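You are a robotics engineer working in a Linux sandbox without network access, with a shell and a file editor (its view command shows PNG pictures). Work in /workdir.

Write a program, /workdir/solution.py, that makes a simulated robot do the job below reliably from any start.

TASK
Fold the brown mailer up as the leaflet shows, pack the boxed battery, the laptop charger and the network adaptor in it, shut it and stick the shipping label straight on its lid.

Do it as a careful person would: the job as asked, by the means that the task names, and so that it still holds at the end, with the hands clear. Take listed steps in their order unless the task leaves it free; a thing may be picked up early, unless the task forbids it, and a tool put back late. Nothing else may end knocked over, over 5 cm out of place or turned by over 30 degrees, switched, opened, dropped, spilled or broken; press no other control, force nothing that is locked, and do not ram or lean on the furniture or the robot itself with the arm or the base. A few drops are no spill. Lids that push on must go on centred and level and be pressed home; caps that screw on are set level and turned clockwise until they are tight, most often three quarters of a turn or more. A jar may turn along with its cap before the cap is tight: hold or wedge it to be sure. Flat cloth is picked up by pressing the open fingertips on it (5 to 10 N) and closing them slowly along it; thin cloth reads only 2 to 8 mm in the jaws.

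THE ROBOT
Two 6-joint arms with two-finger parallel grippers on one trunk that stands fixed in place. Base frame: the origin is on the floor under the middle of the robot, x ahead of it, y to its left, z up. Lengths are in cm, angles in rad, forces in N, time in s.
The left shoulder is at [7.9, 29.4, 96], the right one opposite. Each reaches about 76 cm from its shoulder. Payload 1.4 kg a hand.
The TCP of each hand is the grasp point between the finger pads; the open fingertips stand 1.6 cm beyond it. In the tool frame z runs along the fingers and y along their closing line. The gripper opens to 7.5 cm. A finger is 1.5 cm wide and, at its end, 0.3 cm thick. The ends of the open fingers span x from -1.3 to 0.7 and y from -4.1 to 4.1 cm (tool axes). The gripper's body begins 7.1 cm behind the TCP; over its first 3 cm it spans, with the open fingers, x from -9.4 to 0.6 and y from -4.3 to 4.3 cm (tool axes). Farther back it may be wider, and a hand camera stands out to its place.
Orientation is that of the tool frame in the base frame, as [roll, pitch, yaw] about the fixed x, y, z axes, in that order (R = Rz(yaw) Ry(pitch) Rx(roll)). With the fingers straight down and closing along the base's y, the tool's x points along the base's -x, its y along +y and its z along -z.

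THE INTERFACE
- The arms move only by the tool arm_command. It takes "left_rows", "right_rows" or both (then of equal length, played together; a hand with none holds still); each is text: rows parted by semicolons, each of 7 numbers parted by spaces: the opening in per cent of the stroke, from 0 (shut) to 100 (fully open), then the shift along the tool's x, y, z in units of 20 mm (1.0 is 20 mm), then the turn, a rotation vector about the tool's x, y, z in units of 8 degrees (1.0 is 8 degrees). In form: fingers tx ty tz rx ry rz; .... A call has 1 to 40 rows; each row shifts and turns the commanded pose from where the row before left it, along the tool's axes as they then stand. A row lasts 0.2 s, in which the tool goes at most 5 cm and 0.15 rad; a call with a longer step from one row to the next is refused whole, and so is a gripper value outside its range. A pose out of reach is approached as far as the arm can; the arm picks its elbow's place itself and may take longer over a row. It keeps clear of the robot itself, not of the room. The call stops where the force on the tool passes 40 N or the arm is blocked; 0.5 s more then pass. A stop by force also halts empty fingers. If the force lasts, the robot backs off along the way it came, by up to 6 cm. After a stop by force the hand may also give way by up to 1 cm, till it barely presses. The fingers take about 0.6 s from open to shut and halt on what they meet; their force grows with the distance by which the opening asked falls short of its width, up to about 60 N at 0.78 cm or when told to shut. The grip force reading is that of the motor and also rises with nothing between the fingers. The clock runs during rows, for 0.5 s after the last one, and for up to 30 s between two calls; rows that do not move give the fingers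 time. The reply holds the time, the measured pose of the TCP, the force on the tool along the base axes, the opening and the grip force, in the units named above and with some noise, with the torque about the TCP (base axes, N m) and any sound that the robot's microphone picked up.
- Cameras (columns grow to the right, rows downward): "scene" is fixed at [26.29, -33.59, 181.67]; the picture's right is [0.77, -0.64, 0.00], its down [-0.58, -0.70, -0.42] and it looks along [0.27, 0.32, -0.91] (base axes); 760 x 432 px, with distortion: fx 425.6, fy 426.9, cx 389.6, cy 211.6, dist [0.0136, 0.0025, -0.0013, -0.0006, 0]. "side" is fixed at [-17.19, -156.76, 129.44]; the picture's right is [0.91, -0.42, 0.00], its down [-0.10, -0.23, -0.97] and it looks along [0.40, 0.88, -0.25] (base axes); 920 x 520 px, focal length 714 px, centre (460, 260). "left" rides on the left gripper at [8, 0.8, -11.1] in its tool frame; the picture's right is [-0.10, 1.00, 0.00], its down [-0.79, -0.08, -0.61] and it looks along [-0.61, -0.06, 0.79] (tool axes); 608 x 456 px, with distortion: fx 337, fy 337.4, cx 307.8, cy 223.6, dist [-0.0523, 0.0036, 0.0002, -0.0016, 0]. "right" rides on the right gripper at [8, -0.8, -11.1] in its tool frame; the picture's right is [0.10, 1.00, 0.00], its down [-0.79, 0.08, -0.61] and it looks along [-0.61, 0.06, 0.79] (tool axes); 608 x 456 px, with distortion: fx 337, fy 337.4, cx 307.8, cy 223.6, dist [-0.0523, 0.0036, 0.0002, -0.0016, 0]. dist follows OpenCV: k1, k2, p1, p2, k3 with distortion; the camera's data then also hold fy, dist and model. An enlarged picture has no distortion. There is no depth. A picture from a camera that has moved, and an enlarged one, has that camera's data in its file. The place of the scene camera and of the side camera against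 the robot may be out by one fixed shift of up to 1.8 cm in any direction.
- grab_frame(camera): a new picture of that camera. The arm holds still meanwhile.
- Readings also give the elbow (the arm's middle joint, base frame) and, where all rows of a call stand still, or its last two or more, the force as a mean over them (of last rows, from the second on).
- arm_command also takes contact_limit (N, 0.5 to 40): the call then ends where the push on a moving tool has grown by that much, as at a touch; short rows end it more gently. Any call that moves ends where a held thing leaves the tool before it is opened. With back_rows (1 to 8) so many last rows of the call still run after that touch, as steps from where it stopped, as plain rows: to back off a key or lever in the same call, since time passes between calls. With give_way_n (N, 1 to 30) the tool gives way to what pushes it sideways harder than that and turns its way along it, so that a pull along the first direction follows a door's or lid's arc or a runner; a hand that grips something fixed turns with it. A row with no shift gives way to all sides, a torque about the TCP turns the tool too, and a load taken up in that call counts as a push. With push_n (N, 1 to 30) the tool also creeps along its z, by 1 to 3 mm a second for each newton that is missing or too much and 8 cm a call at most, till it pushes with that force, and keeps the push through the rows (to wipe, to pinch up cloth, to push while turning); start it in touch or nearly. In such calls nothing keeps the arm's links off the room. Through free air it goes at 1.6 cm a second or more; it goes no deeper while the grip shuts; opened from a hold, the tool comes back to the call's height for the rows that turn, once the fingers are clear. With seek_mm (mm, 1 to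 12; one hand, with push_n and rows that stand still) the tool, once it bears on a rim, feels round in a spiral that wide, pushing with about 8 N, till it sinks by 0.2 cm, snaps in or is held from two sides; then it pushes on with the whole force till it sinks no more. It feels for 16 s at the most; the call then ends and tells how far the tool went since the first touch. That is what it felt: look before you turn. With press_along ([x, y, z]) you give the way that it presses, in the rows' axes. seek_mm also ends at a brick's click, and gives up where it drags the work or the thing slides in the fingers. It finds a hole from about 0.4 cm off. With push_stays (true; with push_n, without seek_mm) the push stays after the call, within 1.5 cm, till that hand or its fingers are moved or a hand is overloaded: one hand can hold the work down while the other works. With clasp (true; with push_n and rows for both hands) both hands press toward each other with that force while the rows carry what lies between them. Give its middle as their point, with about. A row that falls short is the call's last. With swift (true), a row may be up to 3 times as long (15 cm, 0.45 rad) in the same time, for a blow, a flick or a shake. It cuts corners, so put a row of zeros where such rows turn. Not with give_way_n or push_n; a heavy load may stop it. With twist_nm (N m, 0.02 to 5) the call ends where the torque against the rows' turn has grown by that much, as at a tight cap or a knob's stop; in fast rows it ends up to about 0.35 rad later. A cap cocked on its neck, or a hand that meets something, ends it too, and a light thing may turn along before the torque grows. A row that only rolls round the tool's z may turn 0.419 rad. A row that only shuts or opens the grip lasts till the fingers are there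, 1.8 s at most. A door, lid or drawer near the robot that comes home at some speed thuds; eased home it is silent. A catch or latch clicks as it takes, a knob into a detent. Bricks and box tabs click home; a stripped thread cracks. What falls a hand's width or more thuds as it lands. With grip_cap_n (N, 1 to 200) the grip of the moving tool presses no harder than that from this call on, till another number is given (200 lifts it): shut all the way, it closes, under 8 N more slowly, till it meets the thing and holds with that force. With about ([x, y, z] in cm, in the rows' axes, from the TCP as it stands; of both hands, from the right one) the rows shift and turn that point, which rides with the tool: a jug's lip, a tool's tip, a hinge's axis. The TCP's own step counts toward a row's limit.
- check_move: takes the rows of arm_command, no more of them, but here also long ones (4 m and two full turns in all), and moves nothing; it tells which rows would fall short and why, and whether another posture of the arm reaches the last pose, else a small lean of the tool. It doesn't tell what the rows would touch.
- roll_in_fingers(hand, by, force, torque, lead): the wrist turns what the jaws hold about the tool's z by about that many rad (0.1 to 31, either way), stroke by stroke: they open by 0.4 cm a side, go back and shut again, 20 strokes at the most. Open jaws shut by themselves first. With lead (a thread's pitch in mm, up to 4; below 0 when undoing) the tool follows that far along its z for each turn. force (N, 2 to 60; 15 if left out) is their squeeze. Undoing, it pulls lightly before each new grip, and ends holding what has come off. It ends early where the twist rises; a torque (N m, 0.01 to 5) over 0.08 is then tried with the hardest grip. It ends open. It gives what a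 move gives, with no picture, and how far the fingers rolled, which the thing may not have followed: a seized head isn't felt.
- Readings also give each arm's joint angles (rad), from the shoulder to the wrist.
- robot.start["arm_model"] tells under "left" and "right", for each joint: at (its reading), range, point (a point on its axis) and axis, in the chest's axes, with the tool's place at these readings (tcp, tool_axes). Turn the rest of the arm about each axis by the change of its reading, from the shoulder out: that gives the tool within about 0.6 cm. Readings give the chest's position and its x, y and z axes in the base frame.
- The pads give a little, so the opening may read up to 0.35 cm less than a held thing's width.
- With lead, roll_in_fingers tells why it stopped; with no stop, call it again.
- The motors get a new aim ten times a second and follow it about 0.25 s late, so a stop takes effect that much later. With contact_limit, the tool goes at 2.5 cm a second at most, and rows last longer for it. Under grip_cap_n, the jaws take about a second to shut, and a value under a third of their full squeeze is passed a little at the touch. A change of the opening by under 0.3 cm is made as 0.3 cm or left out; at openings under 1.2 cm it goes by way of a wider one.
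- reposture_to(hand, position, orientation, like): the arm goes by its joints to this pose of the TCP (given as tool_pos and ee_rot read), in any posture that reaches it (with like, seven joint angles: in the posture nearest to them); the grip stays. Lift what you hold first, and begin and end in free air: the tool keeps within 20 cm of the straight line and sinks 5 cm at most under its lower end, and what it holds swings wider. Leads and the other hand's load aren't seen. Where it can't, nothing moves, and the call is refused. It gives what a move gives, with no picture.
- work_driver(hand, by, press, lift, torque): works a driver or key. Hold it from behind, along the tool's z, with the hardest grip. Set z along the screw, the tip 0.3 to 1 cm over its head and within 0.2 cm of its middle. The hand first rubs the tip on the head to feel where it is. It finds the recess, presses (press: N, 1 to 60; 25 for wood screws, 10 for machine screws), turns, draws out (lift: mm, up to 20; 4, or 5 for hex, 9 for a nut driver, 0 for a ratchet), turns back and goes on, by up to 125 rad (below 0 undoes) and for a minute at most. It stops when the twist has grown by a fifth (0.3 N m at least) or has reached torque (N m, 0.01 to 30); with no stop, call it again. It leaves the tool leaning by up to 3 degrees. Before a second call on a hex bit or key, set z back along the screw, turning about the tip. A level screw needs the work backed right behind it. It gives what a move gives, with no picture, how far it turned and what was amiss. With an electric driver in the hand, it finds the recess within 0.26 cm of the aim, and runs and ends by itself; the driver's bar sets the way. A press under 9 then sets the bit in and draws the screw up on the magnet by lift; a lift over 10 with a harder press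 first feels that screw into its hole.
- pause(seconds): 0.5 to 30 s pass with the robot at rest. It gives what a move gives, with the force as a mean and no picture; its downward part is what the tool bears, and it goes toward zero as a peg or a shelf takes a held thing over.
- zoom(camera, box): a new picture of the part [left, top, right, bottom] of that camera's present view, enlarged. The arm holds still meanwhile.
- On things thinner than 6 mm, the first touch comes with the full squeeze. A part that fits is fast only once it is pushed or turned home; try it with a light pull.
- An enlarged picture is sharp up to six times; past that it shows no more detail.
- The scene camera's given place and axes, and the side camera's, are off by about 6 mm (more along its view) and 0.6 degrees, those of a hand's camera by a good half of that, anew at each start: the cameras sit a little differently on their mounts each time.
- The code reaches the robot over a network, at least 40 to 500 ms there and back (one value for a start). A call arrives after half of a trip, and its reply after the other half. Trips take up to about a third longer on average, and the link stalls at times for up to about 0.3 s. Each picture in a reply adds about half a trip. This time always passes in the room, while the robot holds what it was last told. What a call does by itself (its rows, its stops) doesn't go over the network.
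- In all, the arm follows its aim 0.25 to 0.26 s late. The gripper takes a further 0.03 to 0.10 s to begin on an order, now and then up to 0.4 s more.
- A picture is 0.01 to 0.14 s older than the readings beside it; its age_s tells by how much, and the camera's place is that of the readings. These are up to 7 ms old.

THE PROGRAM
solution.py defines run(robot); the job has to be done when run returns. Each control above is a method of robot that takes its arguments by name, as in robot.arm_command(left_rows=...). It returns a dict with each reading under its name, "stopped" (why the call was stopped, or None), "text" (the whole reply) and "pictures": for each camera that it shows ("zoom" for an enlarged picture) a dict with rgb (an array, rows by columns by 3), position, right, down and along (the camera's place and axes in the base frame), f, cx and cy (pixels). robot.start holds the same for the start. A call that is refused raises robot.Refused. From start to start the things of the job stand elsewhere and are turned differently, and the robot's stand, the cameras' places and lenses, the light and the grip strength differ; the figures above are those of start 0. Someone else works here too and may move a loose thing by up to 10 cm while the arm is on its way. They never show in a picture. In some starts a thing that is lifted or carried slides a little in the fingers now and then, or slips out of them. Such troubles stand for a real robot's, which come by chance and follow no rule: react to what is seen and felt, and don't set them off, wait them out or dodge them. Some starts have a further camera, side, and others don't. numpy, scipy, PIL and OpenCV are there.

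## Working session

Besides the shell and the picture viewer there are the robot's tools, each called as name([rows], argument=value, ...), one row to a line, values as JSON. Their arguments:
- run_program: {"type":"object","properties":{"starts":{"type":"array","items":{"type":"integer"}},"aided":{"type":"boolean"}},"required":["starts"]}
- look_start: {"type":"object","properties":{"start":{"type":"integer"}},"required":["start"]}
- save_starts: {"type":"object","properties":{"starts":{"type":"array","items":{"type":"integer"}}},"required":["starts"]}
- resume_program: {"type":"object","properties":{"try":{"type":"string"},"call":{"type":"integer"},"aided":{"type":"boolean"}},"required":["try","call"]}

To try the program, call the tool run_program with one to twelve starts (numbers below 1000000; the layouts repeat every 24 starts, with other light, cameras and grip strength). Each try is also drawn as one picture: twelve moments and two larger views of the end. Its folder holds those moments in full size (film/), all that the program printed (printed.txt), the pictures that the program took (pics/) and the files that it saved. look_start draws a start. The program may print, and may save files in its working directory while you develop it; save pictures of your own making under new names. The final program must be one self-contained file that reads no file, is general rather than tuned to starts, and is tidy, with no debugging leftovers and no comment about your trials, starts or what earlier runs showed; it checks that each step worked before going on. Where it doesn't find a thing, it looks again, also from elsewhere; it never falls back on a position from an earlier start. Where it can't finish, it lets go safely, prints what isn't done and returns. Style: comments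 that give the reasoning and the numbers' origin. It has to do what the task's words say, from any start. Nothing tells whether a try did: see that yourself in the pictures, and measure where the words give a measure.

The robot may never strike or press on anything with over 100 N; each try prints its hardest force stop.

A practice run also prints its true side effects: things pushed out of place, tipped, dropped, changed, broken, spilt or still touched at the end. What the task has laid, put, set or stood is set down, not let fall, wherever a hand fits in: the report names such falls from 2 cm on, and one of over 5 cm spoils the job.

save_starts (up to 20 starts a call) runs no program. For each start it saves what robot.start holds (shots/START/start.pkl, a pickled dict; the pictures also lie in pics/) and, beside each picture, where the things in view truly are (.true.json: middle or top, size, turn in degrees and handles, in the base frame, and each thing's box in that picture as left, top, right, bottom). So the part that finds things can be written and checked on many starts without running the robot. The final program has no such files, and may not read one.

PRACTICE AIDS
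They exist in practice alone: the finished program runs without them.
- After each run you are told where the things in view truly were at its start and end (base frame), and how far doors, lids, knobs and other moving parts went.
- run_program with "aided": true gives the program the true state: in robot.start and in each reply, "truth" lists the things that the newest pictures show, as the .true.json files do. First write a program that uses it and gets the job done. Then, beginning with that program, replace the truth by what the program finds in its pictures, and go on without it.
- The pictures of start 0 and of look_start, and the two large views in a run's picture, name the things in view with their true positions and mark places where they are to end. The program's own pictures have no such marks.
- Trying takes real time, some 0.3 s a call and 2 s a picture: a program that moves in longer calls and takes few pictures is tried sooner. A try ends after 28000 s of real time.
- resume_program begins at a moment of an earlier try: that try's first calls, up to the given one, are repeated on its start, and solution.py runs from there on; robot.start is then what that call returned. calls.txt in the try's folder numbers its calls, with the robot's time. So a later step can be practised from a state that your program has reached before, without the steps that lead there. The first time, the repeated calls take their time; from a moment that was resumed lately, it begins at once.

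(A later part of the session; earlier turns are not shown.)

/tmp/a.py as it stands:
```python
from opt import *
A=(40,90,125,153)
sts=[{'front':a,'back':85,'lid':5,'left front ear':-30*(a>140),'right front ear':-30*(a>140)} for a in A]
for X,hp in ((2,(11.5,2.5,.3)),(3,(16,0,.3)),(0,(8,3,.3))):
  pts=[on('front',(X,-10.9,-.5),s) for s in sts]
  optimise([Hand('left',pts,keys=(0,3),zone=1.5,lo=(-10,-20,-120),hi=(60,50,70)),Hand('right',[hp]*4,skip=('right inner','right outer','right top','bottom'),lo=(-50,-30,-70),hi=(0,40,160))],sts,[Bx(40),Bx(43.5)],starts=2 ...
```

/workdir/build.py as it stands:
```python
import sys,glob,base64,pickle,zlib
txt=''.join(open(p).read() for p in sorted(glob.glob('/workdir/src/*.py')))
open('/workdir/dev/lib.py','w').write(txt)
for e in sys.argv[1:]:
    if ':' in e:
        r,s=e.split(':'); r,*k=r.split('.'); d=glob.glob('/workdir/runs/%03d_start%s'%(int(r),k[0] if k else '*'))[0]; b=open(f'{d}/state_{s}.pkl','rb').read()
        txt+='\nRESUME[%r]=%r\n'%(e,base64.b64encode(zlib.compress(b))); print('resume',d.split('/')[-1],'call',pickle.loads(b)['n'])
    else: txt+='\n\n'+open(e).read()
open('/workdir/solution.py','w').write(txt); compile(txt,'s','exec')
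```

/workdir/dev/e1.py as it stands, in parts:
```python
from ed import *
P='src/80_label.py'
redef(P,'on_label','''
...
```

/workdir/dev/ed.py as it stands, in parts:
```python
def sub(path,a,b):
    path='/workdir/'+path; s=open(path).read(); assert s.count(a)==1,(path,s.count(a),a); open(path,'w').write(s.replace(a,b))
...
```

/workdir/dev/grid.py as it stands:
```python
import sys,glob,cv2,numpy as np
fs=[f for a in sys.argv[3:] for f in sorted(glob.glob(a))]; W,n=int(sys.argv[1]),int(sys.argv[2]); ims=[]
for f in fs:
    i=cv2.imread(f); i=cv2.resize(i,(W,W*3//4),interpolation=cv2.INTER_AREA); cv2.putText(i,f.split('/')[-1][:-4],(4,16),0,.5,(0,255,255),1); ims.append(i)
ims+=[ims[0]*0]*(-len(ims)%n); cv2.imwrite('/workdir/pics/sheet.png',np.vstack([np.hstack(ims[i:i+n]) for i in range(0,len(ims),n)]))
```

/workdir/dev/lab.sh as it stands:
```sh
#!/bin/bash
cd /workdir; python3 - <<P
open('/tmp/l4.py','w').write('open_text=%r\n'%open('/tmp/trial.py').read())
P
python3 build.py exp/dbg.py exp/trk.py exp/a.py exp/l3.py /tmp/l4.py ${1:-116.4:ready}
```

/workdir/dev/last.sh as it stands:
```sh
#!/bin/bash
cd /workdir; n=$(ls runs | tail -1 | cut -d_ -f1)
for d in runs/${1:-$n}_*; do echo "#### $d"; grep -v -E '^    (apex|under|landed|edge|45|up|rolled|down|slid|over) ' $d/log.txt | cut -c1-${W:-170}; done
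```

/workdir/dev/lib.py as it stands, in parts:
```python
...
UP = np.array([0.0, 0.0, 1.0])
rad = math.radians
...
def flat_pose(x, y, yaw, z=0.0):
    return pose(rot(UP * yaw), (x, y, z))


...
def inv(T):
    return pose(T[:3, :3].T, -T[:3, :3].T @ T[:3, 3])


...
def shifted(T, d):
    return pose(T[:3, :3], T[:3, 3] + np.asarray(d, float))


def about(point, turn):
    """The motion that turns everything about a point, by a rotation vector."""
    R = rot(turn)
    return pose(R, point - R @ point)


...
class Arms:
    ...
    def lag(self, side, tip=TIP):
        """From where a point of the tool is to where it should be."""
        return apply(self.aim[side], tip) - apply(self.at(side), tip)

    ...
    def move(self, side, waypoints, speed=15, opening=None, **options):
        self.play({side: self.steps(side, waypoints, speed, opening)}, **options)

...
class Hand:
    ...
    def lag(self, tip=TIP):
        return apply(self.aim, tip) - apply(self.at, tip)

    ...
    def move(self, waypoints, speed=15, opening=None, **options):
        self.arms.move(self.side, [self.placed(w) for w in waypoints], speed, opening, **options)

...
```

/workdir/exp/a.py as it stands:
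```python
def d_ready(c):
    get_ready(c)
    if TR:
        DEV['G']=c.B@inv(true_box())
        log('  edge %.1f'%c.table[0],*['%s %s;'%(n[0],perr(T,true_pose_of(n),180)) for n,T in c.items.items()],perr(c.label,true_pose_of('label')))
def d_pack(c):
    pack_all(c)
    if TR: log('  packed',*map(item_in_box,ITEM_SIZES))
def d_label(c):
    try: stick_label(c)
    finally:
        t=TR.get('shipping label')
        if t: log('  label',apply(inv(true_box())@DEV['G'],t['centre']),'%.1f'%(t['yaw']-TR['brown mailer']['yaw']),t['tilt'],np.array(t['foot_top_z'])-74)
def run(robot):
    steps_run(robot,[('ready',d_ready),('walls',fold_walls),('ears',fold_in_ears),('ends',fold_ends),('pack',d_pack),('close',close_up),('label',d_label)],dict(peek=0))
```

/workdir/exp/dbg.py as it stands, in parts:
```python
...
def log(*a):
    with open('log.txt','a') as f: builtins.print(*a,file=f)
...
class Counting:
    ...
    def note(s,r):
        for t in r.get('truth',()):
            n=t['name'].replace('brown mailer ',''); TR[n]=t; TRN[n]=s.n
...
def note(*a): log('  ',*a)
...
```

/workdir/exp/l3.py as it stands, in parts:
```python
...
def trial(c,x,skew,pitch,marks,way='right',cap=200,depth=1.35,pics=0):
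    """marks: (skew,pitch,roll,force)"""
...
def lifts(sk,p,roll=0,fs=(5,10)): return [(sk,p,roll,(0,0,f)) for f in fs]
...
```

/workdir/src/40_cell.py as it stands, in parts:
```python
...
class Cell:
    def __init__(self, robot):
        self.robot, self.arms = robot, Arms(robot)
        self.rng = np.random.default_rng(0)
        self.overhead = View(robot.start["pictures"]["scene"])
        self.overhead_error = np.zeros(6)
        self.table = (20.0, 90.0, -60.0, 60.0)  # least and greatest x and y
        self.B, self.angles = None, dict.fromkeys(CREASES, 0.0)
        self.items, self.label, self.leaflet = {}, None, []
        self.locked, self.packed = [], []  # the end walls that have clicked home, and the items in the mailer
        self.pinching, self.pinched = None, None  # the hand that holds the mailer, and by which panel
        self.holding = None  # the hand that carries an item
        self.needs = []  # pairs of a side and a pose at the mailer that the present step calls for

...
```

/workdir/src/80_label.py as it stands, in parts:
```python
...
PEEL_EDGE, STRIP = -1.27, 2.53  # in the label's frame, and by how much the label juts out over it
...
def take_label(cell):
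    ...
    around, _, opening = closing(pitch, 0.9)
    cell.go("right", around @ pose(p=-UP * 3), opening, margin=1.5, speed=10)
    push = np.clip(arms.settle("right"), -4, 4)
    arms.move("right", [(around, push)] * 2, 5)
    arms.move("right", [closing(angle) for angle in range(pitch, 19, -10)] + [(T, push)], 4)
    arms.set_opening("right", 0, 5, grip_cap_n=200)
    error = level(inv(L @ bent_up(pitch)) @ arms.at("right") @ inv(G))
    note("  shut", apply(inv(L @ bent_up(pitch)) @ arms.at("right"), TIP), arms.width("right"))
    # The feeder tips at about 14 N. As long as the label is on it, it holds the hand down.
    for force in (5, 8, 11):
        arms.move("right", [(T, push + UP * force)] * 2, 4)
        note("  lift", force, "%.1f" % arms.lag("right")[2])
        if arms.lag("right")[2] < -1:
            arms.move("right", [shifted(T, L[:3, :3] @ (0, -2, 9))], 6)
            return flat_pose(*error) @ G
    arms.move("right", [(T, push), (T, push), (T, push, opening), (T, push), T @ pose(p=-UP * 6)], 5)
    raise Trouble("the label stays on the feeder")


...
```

```bash
cd /workdir; dev/last.sh
```

```text
#### runs/119_start4
pinch 0 5 15 1.35
   shut [-0.1 -2.4  0.4] rot [-0.  0.  0.] F [-0.  0. -1.] M [23. -2. -6.] 0.03 y-102 t0 [0.  0.8]
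   (5, 15, 0, (0, 0, 6)) [-0.  -2.3  0.6] rot [ 1.  0. -0.] F [-0.  0.  7.] M [-37.   2.  -9.] 0.03 y-102 t0 [0.  0.8]
   (5, 15, 2, (0, 0, 6)) [ 0.  -2.3  0.6] rot [ 1. -1. -0.] F [ 1. -1.  9.] M [-79.  34.  22.] 0.03 y-102 t0 [0.  0.8]
   (5, 15, -2, (0, 0, 6)) [-0.2 -2.4  0.6] rot [1. 1. 0.] F [-2.  2.  6.] M [-17. -28. -45.] 0.03 y-102 t0 [0.  0.8]
   (5, 15, 0, (0, 0, 6)) [-0.  -2.3  0.6] rot [ 1. -0.  0.] F [-1. -0.  7.] M [-42.   4. -16.] 0.03 y-101 t0 [0.  0.8]
   (5, 15, 4, (0, 0, 6)) [ 0.1 -2.3  0.6] rot [ 1. -3. -0.] F [ 2. -2.  9.] M [-78.  63.  40.] 0.03 y-101 t0 [0.  0.8]
   (5, 15, -4, (0, 0, 6)) [-0.2 -2.4  0.6] rot [1. 3. 0.] F [-3.  2.  4.] M [ 37. -57. -70.] 0.03 y-101 t0 [0.  0.8]
   (5, 15, 0, (0, 0, 6)) [ 0.  -2.3  0.6] rot [ 1. -0. -0.] F [-0. -0.  6.] M [-8.  5. -4.] 0.03 y-101 t0 [0.  0.8]
   (5, 15, 6, (0, 0, 6)) [ 0.1 -2.3  0.6] rot [ 0. -4.  0.] F [ 2. -2.  8.] M [-58.  83.  47.] 0.03 y-101 t0 [0.  0.8]
   (5, 15, -6, (0, 0, 6)) [-0.1 -2.4  0.6] rot [1. 4. 0.] F [-4.  4.  3.] M [ 53. -85. -99.] 0.03 y-101 t0 [0.  0.8]
   (5, 15, 0, (0, 0, 6)) [ 0.1 -2.4  0.6] rot [ 1. -0. -1.] F [0. 0. 7.] M [-44.  11.  16.] 0.03 y-101 t0 [0.  0.8]
   (5, 15, 8, (0, 0, 6)) [ 0.2 -2.3  0.7] rot [ 1. -5. -0.] F [ 3. -1.  9.] M [-106.   96.   57.] 0.03 y-101 t1 [0.  0.9]
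   (5, 15, -8, (0, 0, 6)) [-0.1 -2.5  0.6] rot [ 1.  5. -0.] F [-4.  6.  1.] M [  94. -103.  -87.] 0.03 y-102 t0 [0.  0.8]
   (5, 15, 0, (0, 0, 6)) [ 0.  -2.4  0.6] rot [ 1. -0. -1.] F [2. 1. 7.] M [-43.  19.  50.] 0.03 y-101 t0 [0.  0.8]
   (5, 15, 10, (0, 0, 6)) [ 0.2 -2.4  0.7] rot [ 1. -5. -0.] F [ 3. -0.  9.] M [-119.  105.   68.] 0.06 y-101 t1 [0. 1.]
   (5, 15, -10, (0, 0, 6)) [-0.2 -2.6  0.6] rot [ 1.  6. -0.] F [-4.  7.  2.] M [  68. -112.  -83.] 0.06 y-101 t0 [0.  0.8]
   (5, 15, 0, (0, 0, 6)) [ 0.  -2.5  0.6] rot [ 1. -1. -1.] F [3. 0. 8.] M [-74.  30.  88.] 0.03 y-101 t0 [0.  0.7]
== lab n102 t161 p18 cpu1 45.9 2.1 -82 
```

```bash
cd /workdir; cat > /tmp/trial.py <<'E'
trial(c,-2.5,5,15,[(5,15,0,f) for f in [(0,0,6)]*4+[(0,-6,6),(0,6,6),(5,0,6),(-5,0,6),(0,0,6)]])
trial(c,-2.5,5,15,lifts(5,15,fs=(3,6,9)),cap=8)
trial(c,-2.5,5,15,[(5,15,r,(0,0,6)) for r in (4,8,4,0)])
trial(c,2.5,5,15,[(5,15,r,(0,0,6)) for r in (4,8,0,-8,0)])
trial(c,-2.5,5,15,[(5,p,0,(0,0,6)) for p in (5,15,25,35,45)])
trial(c,-2.5,5,15,[(s,15,0,(0,0,6)) for s in (-5,5,15,25)])
E
dev/lab.sh
```

```text
resume 116_start4 call 59
```

resume_program(try="116_start4", call=59, aided=true)

```text
start 4: the program ran to its end; ended at 218 s after 65 calls; force stops 0; side effects: sp label is still touched; picture: runs/120_start4/film.png
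truly, at the start (base frame, cm): brown mailer middle [45.3, 2.2, 74.1], turned -81.0 degrees; boxed battery middle [56.8, 41.1, 74.8], turned -91.0 degrees; brown mailer inside top [45.7, 2.2, 74.3], turned -81.0 degrees; laptop charger middle [33.1, 35.3, 75.1], turned 85.0 degrees; network adaptor middle [58.2, -16.3, 74.8], turned 33.0 degrees; shipping label middle [58.4, -30.0, 81.5], turned -102.0 degrees; brown mailer left front ear middle [35.1, 12.9, 74.1], turned to -0.0 degrees (shut 90.0, open 0.0); brown mailer left inner wall middle [42.0, 23.8, 74.1], turned to 0.0 degrees (shut 90.0, open 0.0); brown mailer left wall top middle [42.6, 19.9, 74.1], turned to 0.0 degrees (shut 90.0, open 0.0); brown mailer left outer wall middle [43.2, 16.0, 74.1], turned to -0.0 degrees (shut 90.0, open 0.0); brown mailer left back ear middle [51.7, 15.4, 74.1], turned to 0.0 degrees (shut 90.0, open 0.0); brown mailer front wall middle [36.8, 0.9, 74.1], turned to -0.0 degrees (shut 90.0, open 0.0); brown mailer left lid wing middle [60.1, 16.4, 74.1], turned to 0.0 degrees (shut 90.0, open 0.0); brown mailer back wall middle [53.7, 3.4, 74.1], turned to -0.0 degrees (shut 90.0, open 0.0); brown mailer right inner wall middle [48.5, -19.5, 74.1], turned to 0.0 degrees (shut 90.0, open 0.0); brown mailer right front ear middle [38.8, -11.1, 74.1], turned to -0.0 degrees (shut 90.0, open 0.0)
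truly, at the end (base frame, cm): brown mailer middle [45.3, 2.2, 74.1], turned -81.0 degrees; boxed battery middle [56.8, 41.1, 74.8], turned -91.0 degrees; brown mailer inside top [45.7, 2.2, 74.3], turned -81.0 degrees; laptop charger middle [33.1, 35.3, 75.1], turned 85.0 degrees; network adaptor middle [58.2, -16.3, 74.8], turned 33.0 degrees; shipping label middle [59.7, -29.9, 85.2], turned -102.0 degrees; label feeder middle [62.8, -30.9, 77.7], turned -102.0 degrees; brown mailer right inner wall middle [48.5, -19.5, 74.1], turned to 0.0 degrees (shut 90.0, open 0.0); brown mailer right wall top middle [48.0, -15.6, 74.1], turned to 0.0 degrees (shut 90.0, open 0.0); brown mailer right outer wall middle [47.4, -11.7, 74.1], turned to -0.0 degrees (shut 90.0, open 0.0); brown mailer right back ear middle [55.4, -8.6, 74.1], turned to 0.0 degrees (shut 90.0, open 0.0); brown mailer right lid wing middle [63.7, -7.0, 74.1], turned to 0.0 degrees (shut 90.0, open 0.0); brown mailer right front ear middle [38.8, -11.1, 74.1], turned to -0.0 degrees (shut 90.0, open 0.0); brown mailer left inner wall middle [42.0, 23.8, 74.1], turned to 0.0 degrees (shut 90.0, open 0.0); brown mailer left wall top middle [42.6, 19.9, 74.1], turned to 0.0 degrees (shut 90.0, open 0.0); brown mailer back wall middle [53.7, 3.4, 74.1], turned to -0.0 degrees (shut 90.0, open 0.0)
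truly, parts that move: brown mailer left front ear turns from 90 (shut) to 0 (open) degrees: -0 at the start, -0 to -0 on the way, -0 at the end; brown mailer left inner wall turns from 90 (shut) to 0 (open) degrees: 0 at the start, 0 to 0 on the way, 0 at the end; brown mailer left wall top turns from 90 (shut) to 0 (open) degrees: 0 at the start, 0 to 0 on the way, 0 at the end; brown mailer left outer wall turns from 90 (shut) to 0 (open) degrees: -0 at the start, -0 to -0 on the way, -0 at the end; brown mailer left back ear turns from 90 (shut) to 0 (open) degrees: 0 at the start, 0 to 0 on the way, 0 at the end; brown mailer front wall turns from 90 (shut) to 0 (open) degrees: -0 at the start, -0 to -0 on the way, -0 at the end; brown mailer left lid wing turns from 90 (shut) to 0 (open) degrees: 0 at the start, 0 to 0 on the way, 0 at the end; brown mailer back wall turns from 90 (shut) to 0 (open) degrees: -0 at the start, -0 to -0 on the way, -0 at the end
```

```bash
cd /workdir; dev/last.sh
```

```text
#### runs/120_start4
pinch -2.5 5 15 1.35
   shut [-2.6 -2.4  0.4] rot [ 0.  0. -0.] F [-0. -0. -1.] M [16. -8. -2.] 0.0 y-102 t0 [0.  0.8]
   (5, 15, 0, (0, 0, 6)) [-2.6 -2.3  0.6] rot [ 1.  0. -0.] F [ 0. -0.  5.] M [12. -2.  2.] 0.0 y-102 t0 [0.  0.8]
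   (5, 15, 0, (0, 0, 6)) [-2.6 -2.3  0.6] rot [ 1.  0. -0.] F [0. 0. 5.] M [ 8. -3.  1.] 0.0 y-102 t0 [0.  0.8]
   (5, 15, 0, (0, 0, 6)) [-2.6 -2.3  0.6] rot [ 1.  0. -0.] F [0. 0. 5.] M [12. -3.  0.] 0.0 y-102 t0 [0.  0.8]
   (5, 15, 0, (0, 0, 6)) [-2.6 -2.3  0.6] rot [ 1.  0. -0.] F [0. 0. 5.] M [12. -3.  0.] 0.0 y-102 t0 [0.  0.8]
   (5, 15, 0, (0, -6, 6)) [-2.7 -2.4  0.5] rot [0. 0. 0.] F [ 0. -5.  6.] M [-10.   1.   6.] 0.0 y-102 t0 [0.  0.8]
   (5, 15, 0, (0, 6, 6)) [-2.5 -2.2  0.7] rot [ 1.  1. -0.] F [-1.  6.  8.] M [-58.  -6. -15.] 0.0 y-102 t0 [0.  0.8]
   (5, 15, 0, (5, 0, 6)) [-2.3 -2.3  0.6] rot [ 1.  0. -1.] F [4. 0. 7.] M [-62.  -7. -22.] 0.0 y-102 t0 [0.  0.8]
   (5, 15, 0, (-5, 0, 6)) [-3.  -2.4  0.6] rot [1. 1. 1.] F [-4.  1.  7.] M [-40.  -4.   1.] 0.0 y-102 t0 [0.  0.8]
   (5, 15, 0, (0, 0, 6)) [-2.5 -2.3  0.6] rot [ 1.  0. -0.] F [-1.  0.  6.] M [-24.  -5. -18.] 0.0 y-102 t0 [0.  0.8]
pinch -2.5 5 15 1.35
   shut [-2.7 -2.3  0.4] rot [0. 0. 0.] F [ 1. -2.  2.] M [-33.   2.  17.] 0.0 y-102 t0 [0.  0.8]
   (5, 15, 0, (0, 0, 3)) [-2.7 -2.3  0.5] rot [1. 0. 0.] F [ 1. -2.  5.] M [-50.   4.  18.] 0.03 y-102 t0 [0.  0.8]
   (5, 15, 0, (0, 0, 6)) [-2.6 -2.2  0.6] rot [1. 0. 0.] F [-0. -1.  7.] M [-34.  -1.  -0.] 0.03 y-102 t0 [0.  0.8]
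   (5, 15, 0, (0, 0, 9)) [-2.7 -2.2  0.7] rot [1. 1. 0.] F [ 0. -1. 11.] M [-57.  -1.   1.] 0.03 y-102 t0 [0.  0.8]
pinch -2.5 5 15 1.35
   shut [-2.6 -2.4  0.4] rot [ 0.  0. -0.] F [ 1. -1.  2.] M [-62.   2.  16.] 0.0 y-102 t0 [0.  0.8]
   (5, 15, 4, (0, 0, 6)) [-2.5 -2.3  0.7] rot [ 1. -0. -0.] F [ 1. -1. 10.] M [-118.   13.   28.] 0.0 y-102 t0 [0.  0.9]
   (5, 15, 8, (0, 0, 6)) [-3.  -1.4  3.4] rot [ 7.  3. -1.] F [ 2. -3. 13.] M [-279.   -3.   52.] 0.0 y-102 t25 [0.  3.9]
   (5, 15, 4, (0, 0, 6)) [-3.  -1.1  5.1] rot [ 9.  3. -0.] F [-2.  1.  3.] M [-76. -10. -47.] 0.0 y-102 t22 [2.  5.5]
FAIL lab Trouble('free')
```

```bash
cd /workdir; cat > /tmp/e.py <<'E'
from ed import *
sub('src/80_label.py','''    # The feeder tips at about 14 N. As long as the label is on it, it holds the hand down.
    for force in (5, 8, 11):
        arms.move("right", [(T, push + UP * force)] * 2, 4)
        note("  lift", force, "%.1f" % arms.lag("right")[2])
        if arms.lag("right")[2] < -1:
            arms.move("right", [shifted(T, L[:3, :3] @ (0, -2, 9))], 6)
            return flat_pose(*error) @ G
''','''    # A straight lift would tip the feeder (at about 14 N) before it freed the label, so the corner is curled up.
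    # As long as the label is on the feeder, it holds the hand down.
    outward = 1 if way == "left" else -1
    for curl, force in ((8, 6), (14, 6), (-6, 6), (20, 9)):
        curled = L @ about(X * outward * STRIP / 2, -Y * outward * rad(curl)) @ inv(L) @ T
        arms.move("right", [(curled, push + UP * force)] * 3, 4)
        note("  lift", curl, force, "%.1f" % arms.lag("right")[2])
        if arms.lag("right")[2] < -1.2:
            arms.move("right", [shifted(curled, UP * 5), shifted(T, L[:3, :3] @ (0, -2, 10))], 6)
            return flat_pose(*error) @ G
''')
sub('src/40_cell.py','''        self.locked, self.packed = [], []  # the end walls that have clicked home, and the items in the mailer''','''        self.packed = []''')
E
cd dev; PYTHONPATH=. python3 /tmp/e.py; cd ..; python3 build.py exp/dbg.py exp/trk.py exp/a.py 116.4:close
```

```text
resume 116_start4 call 744
```

resume_program(try="116_start4", call=744, aided=true)

```text
start 4: the program ran to its end; ended at 1753 s after 44 calls; force stops 0; side effects: none; picture: runs/121_start4/film.png
truly, at the start (base frame, cm): brown mailer middle [45.3, 2.2, 74.1], turned -81.0 degrees; boxed battery middle [56.8, 41.1, 74.8], turned -91.0 degrees; brown mailer inside top [45.7, 2.2, 74.3], turned -81.0 degrees; laptop charger middle [33.1, 35.3, 75.1], turned 85.0 degrees; network adaptor middle [58.2, -16.3, 74.8], turned 33.0 degrees; shipping label middle [58.4, -30.0, 81.5], turned -102.0 degrees; brown mailer left front ear middle [35.1, 12.9, 74.1], turned to -0.0 degrees (shut 90.0, open 0.0); brown mailer left inner wall middle [42.0, 23.8, 74.1], turned to 0.0 degrees (shut 90.0, open 0.0); brown mailer left wall top middle [42.6, 19.9, 74.1], turned to 0.0 degrees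 (shut 90.0, open 0.0); brown mailer left outer wall middle [43.2, 16.0, 74.1], turned to -0.0 degrees (shut 90.0, open 0.0); brown mailer left back ear middle [51.7, 15.4, 74.1], turned to 0.0 degrees (shut 90.0, open 0.0); brown mailer front wall middle [36.8, 0.9, 74.1], turned to -0.0 degrees (shut 90.0, open 0.0); brown mailer left lid wing middle [60.1, 16.4, 74.1], turned to 0.0 degrees (shut 90.0, open 0.0); brown mailer back wall middle [53.7, 3.4, 74.1], turned to -0.0 degrees (shut 90.0, open 0.0); brown mailer right inner wall middle [48.5, -19.5, 74.1], turned to 0.0 degrees (shut 90.0, open 0.0); brown mailer right front ear middle [38.8, -11.1, 74.1], turned to -0.0 degrees (shut 90.0, open 0.0)
truly, at the end (base frame, cm): brown mailer middle [39.9, 0.3, 74.1], turned -90.0 degrees; boxed battery middle [40.1, 0.4, 75.1], turned 89.0 degrees; brown mailer inside top [40.3, 0.3, 74.3], turned -90.0 degrees; laptop charger middle [39.7, 2.7, 77.1], turned -91.0 degrees; network adaptor middle [40.8, -4.5, 76.8], turned 0.0 degrees; shipping label middle [39.9, -0.5, 81.4], turned -90.0 degrees; brown mailer right wall top middle [39.8, -9.8, 81.4], turned to 90.6 degrees (shut 90.0, open 0.0); brown mailer left wall top middle [39.9, 10.3, 81.4], turned to 90.7 degrees (shut 90.0, open 0.0); brown mailer left front ear middle [37.2, 10.3, 77.7], turned to 89.4 degrees (shut 90.0, open 0.0); brown mailer right front ear middle [37.0, -9.7, 77.7], turned to 89.4 degrees (shut 90.0, open 0.0); brown mailer left outer wall middle [40.0, 10.6, 77.8], turned to 89.6 degrees (shut 90.0, open 0.0); brown mailer right outer wall middle [39.8, -10.1, 77.8], turned to 89.6 degrees (shut 90.0, open 0.0); brown mailer left inner wall middle [39.9, 9.9, 77.9], turned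 to 88.7 degrees (shut 90.0, open 0.0); brown mailer right inner wall middle [39.8, -9.4, 77.9], turned to 88.8 degrees (shut 90.0, open 0.0); brown mailer left lid wing middle [40.2, 9.5, 78.6], turned to 89.2 degrees (shut 90.0, open 0.0); brown mailer right lid wing middle [40.1, -9.0, 78.6], turned to 89.2 degrees (shut 90.0, open 0.0)
truly, parts that move: brown mailer left front ear turns from 90 (shut) to 0 (open) degrees: -0 at the start, -7.1 to 156.2 on the way, 89.4 at the end; brown mailer left inner wall turns from 90 (shut) to 0 (open) degrees: 0 at the start, 0 to 112 on the way, 88.7 at the end; brown mailer left wall top turns from 90 (shut) to 0 (open) degrees: 0 at the start, 0 to 91.2 on the way, 90.7 at the end; brown mailer left outer wall turns from 90 (shut) to 0 (open) degrees: -0 at the start, -0 to 90.4 on the way, 89.6 at the end; brown mailer left back ear turns from 90 (shut) to 0 (open) degrees: 0 at the start, -32.7 to 145.2 on the way, 89.4 at the end; brown mailer front wall turns from 90 (shut) to 0 (open) degrees: -0 at the start, -0 to 139.9 on the way, 89.3 at the end; brown mailer left lid wing turns from 90 (shut) to 0 (open) degrees: 0 at the start, -0.8 to 125.3 on the way, 89.2 at the end; brown mailer back wall turns from 90 (shut) to 0 (open) degrees: -0 at the start, -0 to 149.9 on the way, 91 at the end
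```

```bash
cd /workdir; dev/last.sh
```

```text
#### runs/121_start4
   label 15 5 right -0.2 0.2 0.9
     shut [-2.8 -2.4  0.1] 0.0
     lift 8 6 -0.4
     lift 14 6 -4.3
  held [ 0.3  0.   0.  -7.7  2.6 -0.7] [74, 34] [ 0.2  0.1 -0.3] yaw -2.9 35
    laid r [-2.  -2.2  8. ] lag [0.4 0.3 0.4] F [ 1. -0. -6.] w0.00
  see 773 
   on lid [-0.6 -0.3  0.9] 0.92
  see 786 
   on lid [-0.6 -0.4  1. ] 0.92
  label [ 0.8 -0.   7.4] 0.0 3 [7.2 7.6]
== label n788 t1753 p7 cpu2 40.9 0.4 -91 
```

```bash
cd /workdir
ls runs/121_start4/pics | grep png | tr '\n' ' '; python3 dev/grid.py 640 2 $(ls runs/121_start4/pics/*.png | tail -6 | sed -n '1,2p;4p;6p')
```

```text
813_right.png 825_zoom.png 829_left.png 840_zoom.png 841_zoom.png 853_zoom.png 854_zoom.png 
```

View /workdir/pics/sheet.png

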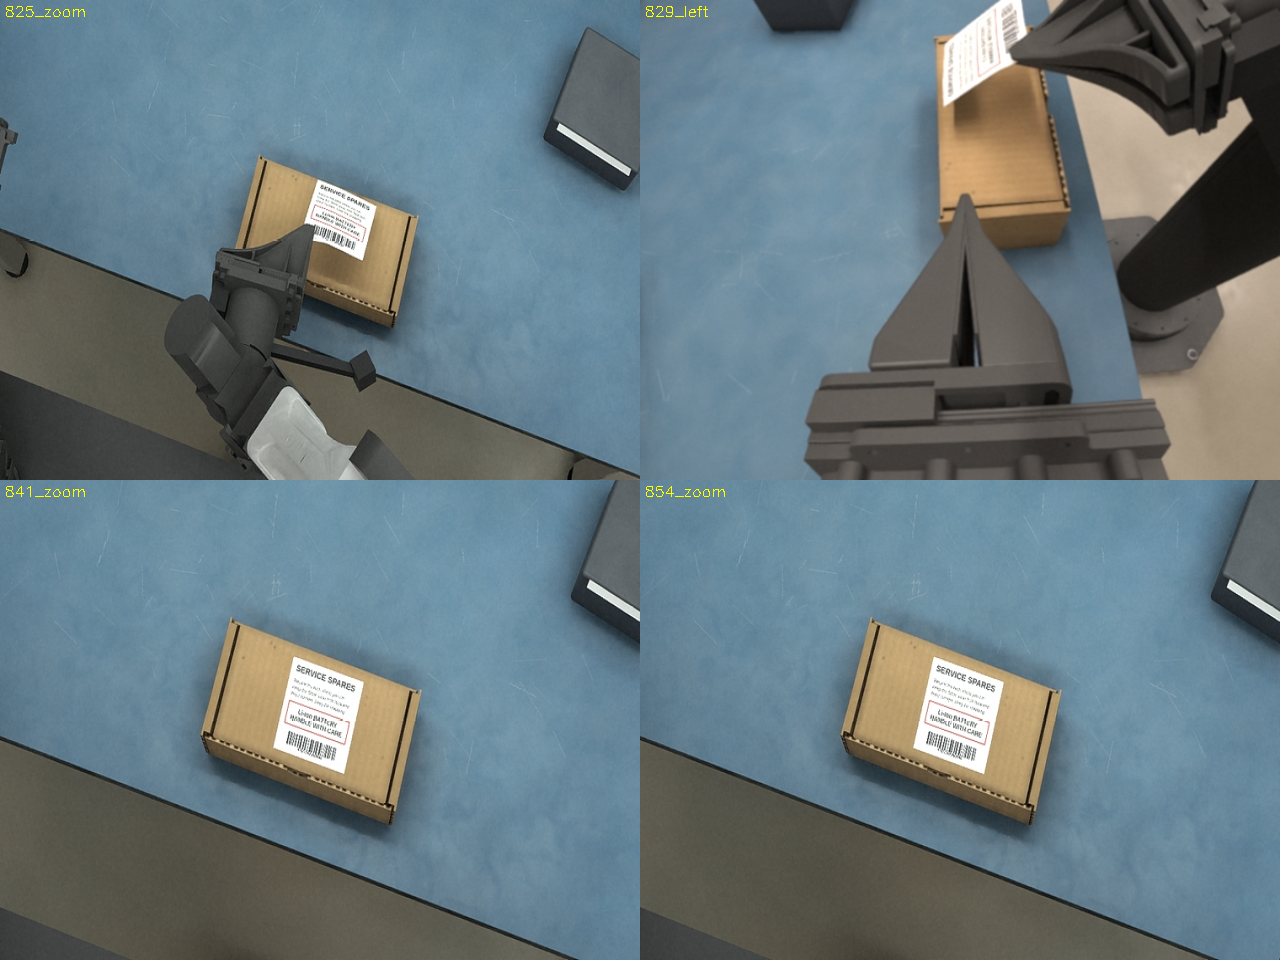

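```bash
cd /workdir; python3 build.py exp/dbg.py exp/trk.py exp/a.py
```

```text
(no output)
```

run_program(starts=[0,1,3,5], aided=true)

```text
start 0: the program ran to its end; ended at 1146 s after 525 calls; force stops 0; side effects: sp box front is still touched; picture: runs/122_start0/film.png
truly, at the start (base frame, cm): brown mailer middle [46.5, -0.7, 74.1], turned -62.0 degrees; boxed battery middle [56.9, 28.3, 74.8], turned 120.0 degrees; brown mailer inside top [46.9, -0.5, 74.3], turned -62.0 degrees; laptop charger middle [38.5, 41.2, 75.1], turned -105.0 degrees; network adaptor middle [36.1, -32.9, 74.8], turned 10.0 degrees; shipping label middle [69.7, -26.9, 81.5], turned -128.0 degrees; brown mailer left inner wall middle [36.3, 18.7, 74.1], turned to 0.0 degrees (shut 90.0, open 0.0); brown mailer left wall top middle [38.1, 15.2, 74.1], turned to 0.0 degrees (shut 90.0, open 0.0); brown mailer left outer wall middle [40.0, 11.7, 74.1], turned to -0.0 degrees (shut 90.0, open 0.0); brown mailer left front ear middle [33.4, 6.2, 74.1], turned to -0.0 degrees (shut 90.0, open 0.0); brown mailer left back ear middle [48.2, 14.0, 74.1], turned to 0.0 degrees (shut 90.0, open 0.0); brown mailer left lid wing middle [55.8, 17.7, 74.1], turned to 0.0 degrees (shut 90.0, open 0.0); brown mailer front wall middle [39.0, -4.6, 74.1], turned to -0.0 degrees (shut 90.0, open 0.0); brown mailer back wall middle [54.1, 3.4, 74.1], turned to -0.0 degrees (shut 90.0, open 0.0); brown mailer lid middle [61.5, 7.3, 74.1], turned to -0.0 degrees (shut 90.0, open 0.0); brown mailer tuck flap middle [68.6, 11.0, 74.1], turned to -0.0 degrees (shut 90.0, open 0.0)
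truly, at the end (base frame, cm): brown mailer middle [40.1, -0.1, 74.3], turned -90.0 degrees; boxed battery middle [59.4, 38.9, 74.8], turned 134.0 degrees; brown mailer inside top [40.5, -0.1, 74.4], turned -90.0 degrees; laptop charger middle [42.2, 47.2, 75.1], turned -46.0 degrees; network adaptor middle [38.2, -44.9, 74.8], turned 0.0 degrees; shipping label middle [69.7, -26.9, 81.5], turned -128.0 degrees; brown mailer left front ear middle [37.2, 9.9, 77.7], turned to 89.4 degrees (shut 90.0, open 0.0); brown mailer left wall top middle [40.0, 9.9, 81.6], turned to 85.5 degrees (shut 90.0, open 0.0); brown mailer left inner wall middle [40.0, 9.5, 78.0], turned to 93.9 degrees (shut 90.0, open 0.0); brown mailer left outer wall middle [40.0, 10.2, 77.9], turned to 89.6 degrees (shut 90.0, open 0.0); brown mailer front wall middle [35.1, -0.1, 77.8], turned to 88.5 degrees (shut 90.0, open 0.0); brown mailer left back ear middle [45.3, 9.9, 78.5], turned to 89.2 degrees (shut 90.0, open 0.0); brown mailer back wall middle [47.2, -0.1, 77.3], turned to 53.1 degrees (shut 90.0, open 0.0); brown mailer right front ear middle [37.3, -10.1, 77.7], turned to 89.4 degrees (shut 90.0, open 0.0); brown mailer right inner wall middle [40.1, -9.8, 78.1], turned to 98.8 degrees (shut 90.0, open 0.0); brown mailer right wall top middle [40.0, -10.1, 81.6], turned to 80.6 degrees (shut 90.0, open 0.0)
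truly, parts that move: brown mailer left inner wall turns from 90 (shut) to 0 (open) degrees: 0 at the start, 0 to 115.2 on the way, 93.9 at the end; brown mailer left wall top turns from 90 (shut) to 0 (open) degrees: 0 at the start, 0 to 85.6 on the way, 85.5 at the end; brown mailer left outer wall turns from 90 (shut) to 0 (open) degrees: -0 at the start, -0 to 90.3 on the way, 89.6 at the end; brown mailer left front ear turns from 90 (shut) to 0 (open) degrees: -0 at the start, -8.6 to 151.3 on the way, 89.4 at the end; brown mailer left back ear turns from 90 (shut) to 0 (open) degrees: 0 at the start, -29.6 to 141.9 on the way, 89.2 at the end; brown mailer left lid wing turns from 90 (shut) to 0 (open) degrees: 0 at the start, -0.3 to 2.1 on the way, 0.4 at the end; brown mailer front wall turns from 90 (shut) to 0 (open) degrees: -0 at the start, -0 to 140.7 on the way, 88.5 at the end; brown mailer back wall turns from 90 (shut) to 0 (open) degrees: -0 at the start, -0 to 149.1 on the way, 53.1 at the end

start 1: the program ran to its end; ended at 513 s after 244 calls; force stops 0; side effects: sp box is still touched; picture: runs/122_start1/film.png
truly, at the start (base frame, cm): brown mailer middle [47.5, -4.1, 74.1], turned -110.0 degrees; boxed battery middle [57.1, 28.3, 74.8], turned 23.0 degrees; brown mailer inside top [47.9, -4.3, 74.3], turned -110.0 degrees; laptop charger middle [47.9, 43.0, 75.1], turned 1.0 degrees; network adaptor middle [30.8, -29.4, 74.8], turned 145.0 degrees; shipping label middle [55.2, -39.1, 81.5], turned -70.0 degrees; brown mailer right front ear middle [35.4, -12.6, 74.1], turned to -0.0 degrees (shut 90.0, open 0.0); brown mailer left front ear middle [43.8, 10.2, 74.1], turned to -0.0 degrees (shut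 90.0, open 0.0); brown mailer right wall top middle [41.3, -21.0, 74.1], turned to 0.0 degrees (shut 90.0, open 0.0); brown mailer right outer wall middle [42.6, -17.3, 74.1], turned to -0.0 degrees (shut 90.0, open 0.0); brown mailer right inner wall middle [39.9, -24.6, 74.1], turned to 0.0 degrees (shut 90.0, open 0.0); brown mailer front wall middle [39.5, -1.2, 74.1], turned to -0.0 degrees (shut 90.0, open 0.0); brown mailer left outer wall middle [52.3, 9.0, 74.1], turned to -0.0 degrees (shut 90.0, open 0.0); brown mailer right back ear middle [51.2, -18.4, 74.1], turned to 0.0 degrees (shut 90.0, open 0.0); brown mailer left wall top middle [53.7, 12.8, 74.1], turned to 0.0 degrees (shut 90.0, open 0.0); brown mailer left inner wall middle [55.1, 16.4, 74.1], turned to 0.0 degrees (shut 90.0, open 0.0)
truly, at the end (base frame, cm): brown mailer middle [42.3, 1.1, 74.1], turned -91.0 degrees; boxed battery middle [56.4, 33.0, 74.8], turned 45.0 degrees; brown mailer inside top [42.7, 1.1, 74.3], turned -91.0 degrees; laptop charger middle [47.5, 45.1, 75.1], turned 0.0 degrees; network adaptor middle [30.8, -29.4, 74.8], turned 145.0 degrees; shipping label middle [55.2, -39.1, 81.5], turned -70.0 degrees; brown mailer left outer wall middle [42.6, 15.1, 74.2], turned to 0.0 degrees (shut 90.0, open 0.0); brown mailer left back ear middle [51.0, 13.0, 74.2], turned to 0.1 degrees (shut 90.0, open 0.0); brown mailer left front ear middle [34.2, 13.4, 74.2], turned to 0.0 degrees (shut 90.0, open 0.0); brown mailer left wall top middle [42.7, 19.1, 74.2], turned to -0.0 degrees (shut 90.0, open 0.0); brown mailer back wall middle [50.8, 0.9, 74.1], turned to -0.0 degrees (shut 90.0, open 0.0); brown mailer front wall middle [33.8, 1.3, 74.2], turned to 0.1 degrees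 (shut 90.0, open 0.0); brown mailer left inner wall middle [42.8, 22.9, 74.2], turned to 0.0 degrees (shut 90.0, open 0.0); brown mailer left lid wing middle [59.4, 12.5, 74.2], turned to 0.1 degrees (shut 90.0, open 0.0); brown mailer lid middle [59.2, 0.6, 74.2], turned to 0.0 degrees (shut 90.0, open 0.0); brown mailer right back ear middle [50.4, -11.3, 74.2], turned to 0.0 degrees (shut 90.0, open 0.0)
truly, parts that move: brown mailer right front ear turns from 90 (shut) to 0 (open) degrees: -0 at the start, -0 to -0 on the way, -0 at the end; brown mailer left front ear turns from 90 (shut) to 0 (open) degrees: -0 at the start, -0 to -0 on the way, 0 at the end; brown mailer right wall top turns from 90 (shut) to 0 (open) degrees: 0 at the start, 0 to 0 on the way, -0 at the end; brown mailer right outer wall turns from 90 (shut) to 0 (open) degrees: -0 at the start, -0 to 0.1 on the way, 0 at the end; brown mailer right inner wall turns from 90 (shut) to 0 (open) degrees: 0 at the start, 0 to 0 on the way, 0 at the end; brown mailer front wall turns from 90 (shut) to 0 (open) degrees: -0 at the start, -0.3 to 0.5 on the way, 0.1 at the end; brown mailer left outer wall turns from 90 (shut) to 0 (open) degrees: -0 at the start, -0 to 0.2 on the way, 0 at the end; brown mailer right back ear turns from 90 (shut) to 0 (open) degrees: 0 at the start, 0 to 0 on the way, 0 at the end

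start 3: the program ran to its end; ended at 1694 s after 758 calls; force stops 0; side effects: none; picture: runs/122_start3/film.png
truly, at the start (base frame, cm): brown mailer middle [42.4, 2.2, 74.1], turned -100.0 degrees; boxed battery middle [56.8, 42.6, 74.8], turned 141.0 degrees; brown mailer inside top [42.8, 2.2, 74.3], turned -100.0 degrees; laptop charger middle [62.3, 25.4, 75.1], turned -168.0 degrees; network adaptor middle [37.4, -32.0, 74.8], turned 8.0 degrees; shipping label middle [46.8, -37.3, 81.5], turned -77.0 degrees; brown mailer right front ear middle [32.1, -8.3, 74.1], turned to -0.0 degrees (shut 90.0, open 0.0); brown mailer front wall middle [34.0, 3.7, 74.1], turned to -0.0 degrees (shut 90.0, open 0.0); brown mailer right outer wall middle [40.1, -11.6, 74.1], turned to -0.0 degrees (shut 90.0, open 0.0); brown mailer right wall top middle [39.4, -15.5, 74.1], turned to 0.0 degrees (shut 90.0, open 0.0); brown mailer right inner wall middle [38.8, -19.3, 74.1], turned to 0.0 degrees (shut 90.0, open 0.0); brown mailer right back ear middle [48.7, -11.1, 74.1], turned to 0.0 degrees (shut 90.0, open 0.0); brown mailer left front ear middle [36.2, 15.6, 74.1], turned to -0.0 degrees (shut 90.0, open 0.0); brown mailer back wall middle [50.9, 0.8, 74.1], turned to -0.0 degrees (shut 90.0, open 0.0); brown mailer left inner wall middle [46.1, 23.8, 74.1], turned to 0.0 degrees (shut 90.0, open 0.0); brown mailer left outer wall middle [44.8, 16.0, 74.1], turned to -0.0 degrees (shut 90.0, open 0.0)
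truly, at the end (base frame, cm): brown mailer middle [39.6, 2.0, 74.1], turned -80.0 degrees; boxed battery middle [39.6, 2.3, 75.1], turned 101.0 degrees; brown mailer inside top [40.0, 2.0, 74.3], turned -80.0 degrees; laptop charger middle [39.1, 4.5, 77.1], turned 100.0 degrees; network adaptor middle [41.0, -3.3, 76.8], turned 10.0 degrees; shipping label middle [46.8, -37.3, 81.5], turned -77.0 degrees; brown mailer left lid wing middle [40.4, 12.3, 86.1], turned to 71.5 degrees (shut 90.0, open 0.0); brown mailer left wall top middle [37.8, 11.8, 81.4], turned to 90.6 degrees (shut 90.0, open 0.0); label feeder middle [51.2, -36.2, 77.7], turned -77.0 degrees; brown mailer left front ear middle [35.1, 11.3, 77.7], turned to 89.4 degrees (shut 90.0, open 0.0); brown mailer left outer wall middle [37.7, 12.2, 77.8], turned to 89.6 degrees (shut 90.0, open 0.0); brown mailer left inner wall middle [37.9, 11.5, 77.9], turned to 88.9 degrees (shut 90.0, open 0.0); brown mailer left back ear middle [40.5, 12.3, 77.7], turned to 89.4 degrees (shut 90.0, open 0.0); brown mailer right lid wing middle [43.9, -7.6, 86.1], turned to 69.2 degrees (shut 90.0, open 0.0); brown mailer right wall top middle [41.3, -7.9, 81.4], turned to 94.6 degrees (shut 90.0, open 0.0); brown mailer right front ear middle [38.6, -8.4, 77.7], turned to 89.4 degrees (shut 90.0, open 0.0)
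truly, parts that move: brown mailer right front ear turns from 90 (shut) to 0 (open) degrees: -0 at the start, -6.7 to 157.5 on the way, 89.4 at the end; brown mailer front wall turns from 90 (shut) to 0 (open) degrees: -0 at the start, -0.2 to 139.6 on the way, 89.1 at the end; brown mailer right outer wall turns from 90 (shut) to 0 (open) degrees: -0 at the start, -0 to 90.3 on the way, 89.6 at the end; brown mailer right wall top turns from 90 (shut) to 0 (open) degrees: 0 at the start, 0 to 94.8 on the way, 94.6 at the end; brown mailer right inner wall turns from 90 (shut) to 0 (open) degrees: 0 at the start, 0 to 110.4 on the way, 84.8 at the end; brown mailer right back ear turns from 90 (shut) to 0 (open) degrees: 0 at the start, -30.3 to 149.6 on the way, 89.4 at the end; brown mailer left front ear turns from 90 (shut) to 0 (open) degrees: -0 at the start, -6.7 to 146.8 on the way, 89.4 at the end; brown mailer back wall turns from 90 (shut) to 0 (open) degrees: -0 at the start, -0 to 149.2 on the way, 89.2 at the end

start 5: the program ran to its end; ended at 2029 s after 905 calls; force stops 0; side effects: none; picture: runs/122_start5/film.png
truly, at the start (base frame, cm): brown mailer middle [43.8, 1.0, 74.1], turned -82.0 degrees; boxed battery middle [65.4, 29.9, 74.8], turned 63.0 degrees; brown mailer inside top [44.2, 1.0, 74.3], turned -82.0 degrees; laptop charger middle [49.8, 38.4, 75.1], turned 159.0 degrees; network adaptor middle [44.2, -38.0, 74.8], turned 30.0 degrees; shipping label middle [54.9, -39.8, 81.5], turned -96.0 degrees; brown mailer right front ear middle [37.2, -12.2, 74.1], turned to -0.0 degrees (shut 90.0, open 0.0); brown mailer front wall middle [35.4, -0.2, 74.1], turned to -0.0 degrees (shut 90.0, open 0.0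); brown mailer right outer wall middle [45.8, -12.9, 74.1], turned to -0.0 degrees (shut 90.0, open 0.0); brown mailer right wall top middle [46.3, -16.8, 74.1], turned to 0.0 degrees (shut 90.0, open 0.0); brown mailer right inner wall middle [46.9, -20.7, 74.1], turned to 0.0 degrees (shut 90.0, open 0.0); brown mailer right back ear middle [53.8, -9.9, 74.1], turned to 0.0 degrees (shut 90.0, open 0.0); brown mailer left inner wall middle [40.7, 22.6, 74.1], turned to 0.0 degrees (shut 90.0, open 0.0); brown mailer left front ear middle [33.8, 11.8, 74.1], turned to -0.0 degrees (shut 90.0, open 0.0); brown mailer back wall middle [52.3, 2.2, 74.1], turned to -0.0 degrees (shut 90.0, open 0.0); brown mailer left wall top middle [41.3, 18.8, 74.1], turned to 0.0 degrees (shut 90.0, open 0.0)
truly, at the end (base frame, cm): brown mailer middle [39.4, -0.2, 74.1], turned -89.0 degrees; boxed battery middle [39.5, 0.1, 75.1], turned -90.0 degrees; brown mailer inside top [39.8, -0.2, 74.3], turned -89.0 degrees; laptop charger middle [39.8, 2.8, 77.1], turned 90.0 degrees; network adaptor middle [40.5, -4.9, 76.8], turned 0.0 degrees; shipping label middle [39.4, -1.5, 81.4], turned -89.0 degrees; brown mailer left wall top middle [39.3, 9.9, 81.5], turned to 83.1 degrees (shut 90.0, open 0.0); brown mailer right wall top middle [39.5, -10.2, 81.5], turned to 89.7 degrees (shut 90.0, open 0.0); brown mailer left front ear middle [36.5, 9.8, 77.7], turned to 89.4 degrees (shut 90.0, open 0.0); brown mailer right front ear middle [36.8, -10.2, 77.7], turned to 89.4 degrees (shut 90.0, open 0.0); brown mailer left outer wall middle [39.3, 10.2, 77.8], turned to 89.7 degrees (shut 90.0, open 0.0); brown mailer right outer wall middle [39.5, -10.5, 77.8], turned to 89.6 degrees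 (shut 90.0, open 0.0); brown mailer left inner wall middle [39.3, 9.5, 78.0], turned to 96.3 degrees (shut 90.0, open 0.0); brown mailer left lid wing middle [39.6, 9.1, 78.6], turned to 89.2 degrees (shut 90.0, open 0.0); brown mailer right inner wall middle [39.5, -9.8, 77.9], turned to 89.7 degrees (shut 90.0, open 0.0); brown mailer right lid wing middle [39.8, -9.4, 78.6], turned to 89.2 degrees (shut 90.0, open 0.0)
truly, parts that move: brown mailer right front ear turns from 90 (shut) to 0 (open) degrees: -0 at the start, -7.8 to 154.8 on the way, 89.4 at the end; brown mailer front wall turns from 90 (shut) to 0 (open) degrees: -0 at the start, -0 to 140.3 on the way, 89.3 at the end; brown mailer right outer wall turns from 90 (shut) to 0 (open) degrees: -0 at the start, -0 to 90.3 on the way, 89.6 at the end; brown mailer right wall top turns from 90 (shut) to 0 (open) degrees: 0 at the start, 0 to 92.3 on the way, 89.7 at the end; brown mailer right inner wall turns from 90 (shut) to 0 (open) degrees: 0 at the start, -0.1 to 111.1 on the way, 89.7 at the end; brown mailer right back ear turns from 90 (shut) to 0 (open) degrees: 0 at the start, -29 to 165 on the way, 89.4 at the end; brown mailer left inner wall turns from 90 (shut) to 0 (open) degrees: 0 at the start, -0.1 to 112 on the way, 96.3 at the end; brown mailer left front ear turns from 90 (shut) to 0 (open) degrees: -0 at the start, -7.8 to 151 on the way, 89.4 at the end
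```

```bash
cd /workdir; cat > dev/brief.sh <<'E'
#!/bin/bash
cd /workdir; n=$(ls runs | tail -1 | cut -d_ -f1)
for d in runs/${1:-$n}_start${2:-*}; do echo "#### $d"; grep -E 'again|FAIL|STOP|PRINT|ERR|moved|tilt|packed|^  label|lift|^== (close|label)|Error|File|SHORT' $d/log.txt | cut -c1-${W:-150}; done
E
chmod +x dev/brief.sh; dev/brief.sh
```

```text
#### runs/122_start0
   SHORT 106 left hand out of reach, approached as far as the arm can: row 6 (row 6: the arm would meet the robot's body; short by 0.5 cm and 0.0 rad)
FAIL pack Trouble('could not open the lid')
#### runs/122_start1
FAIL walls Trouble('could not raise the front wall')
#### runs/122_start3
   SHORT 81 right hand out of reach, approached as far as the arm can: row 6 (row 6: the arm would meet the robot's body; short by 0.8 cm and 0.0 rad)
  see 377 moved 0.2 2.4 -5.2 ERR 0.6 -2.6 -0.7 b82/88 lo88 lt10/91 li10/88
  see 380 ERR 0.8 -3.3 4.2 lt10/91 li10/88
  see 383 ERR 0.7 -3.4 -0.6 
  see 386 ERR 0.7 -3.3 3.0 
  see 389 ERR 0.6 -2.9 2.5 
  see 392 ERR 0.6 -2.6 1.5 
  see 432 moved -0.3 2.6 -0.3 b91 ro85 lt10/91 rt90 li10/88 ri90
   again pack the charger the charger is not between the fingers
  packed b [-0.3  0.2  1.1] y1 t0 c [-2.5  0.   3.1] y0 t0 a [5.5 0.6 2.8] y-90 t0
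   again shut the lid the right hand can't reach its work
   again shut the lid the right hand can't reach its work
   again shut the lid the right hand can't reach its work
   again shut the lid the right hand can't reach its work
FAIL close Trouble('could not shut the lid')
#### runs/122_start5
  see 558 moved 0.3 2.1 -0.3 b88 lo89 lt90/83 li90/96
  packed b [-0.2  0.2  1.1] y0 t0 c [-2.9  0.5  3.1] y0 t0 a [4.7 1.2 2.8] y-90 t0
== close n861 t1913 p159 cpu78 40.0 0.3 -89 
     lift 8 6 -4.4
  label [ 1.3 -0.   7.4] 0.0 3 [7.2 7.6]
== label n905 t2028 p166 cpu80 40.1 0.3 -89 
```

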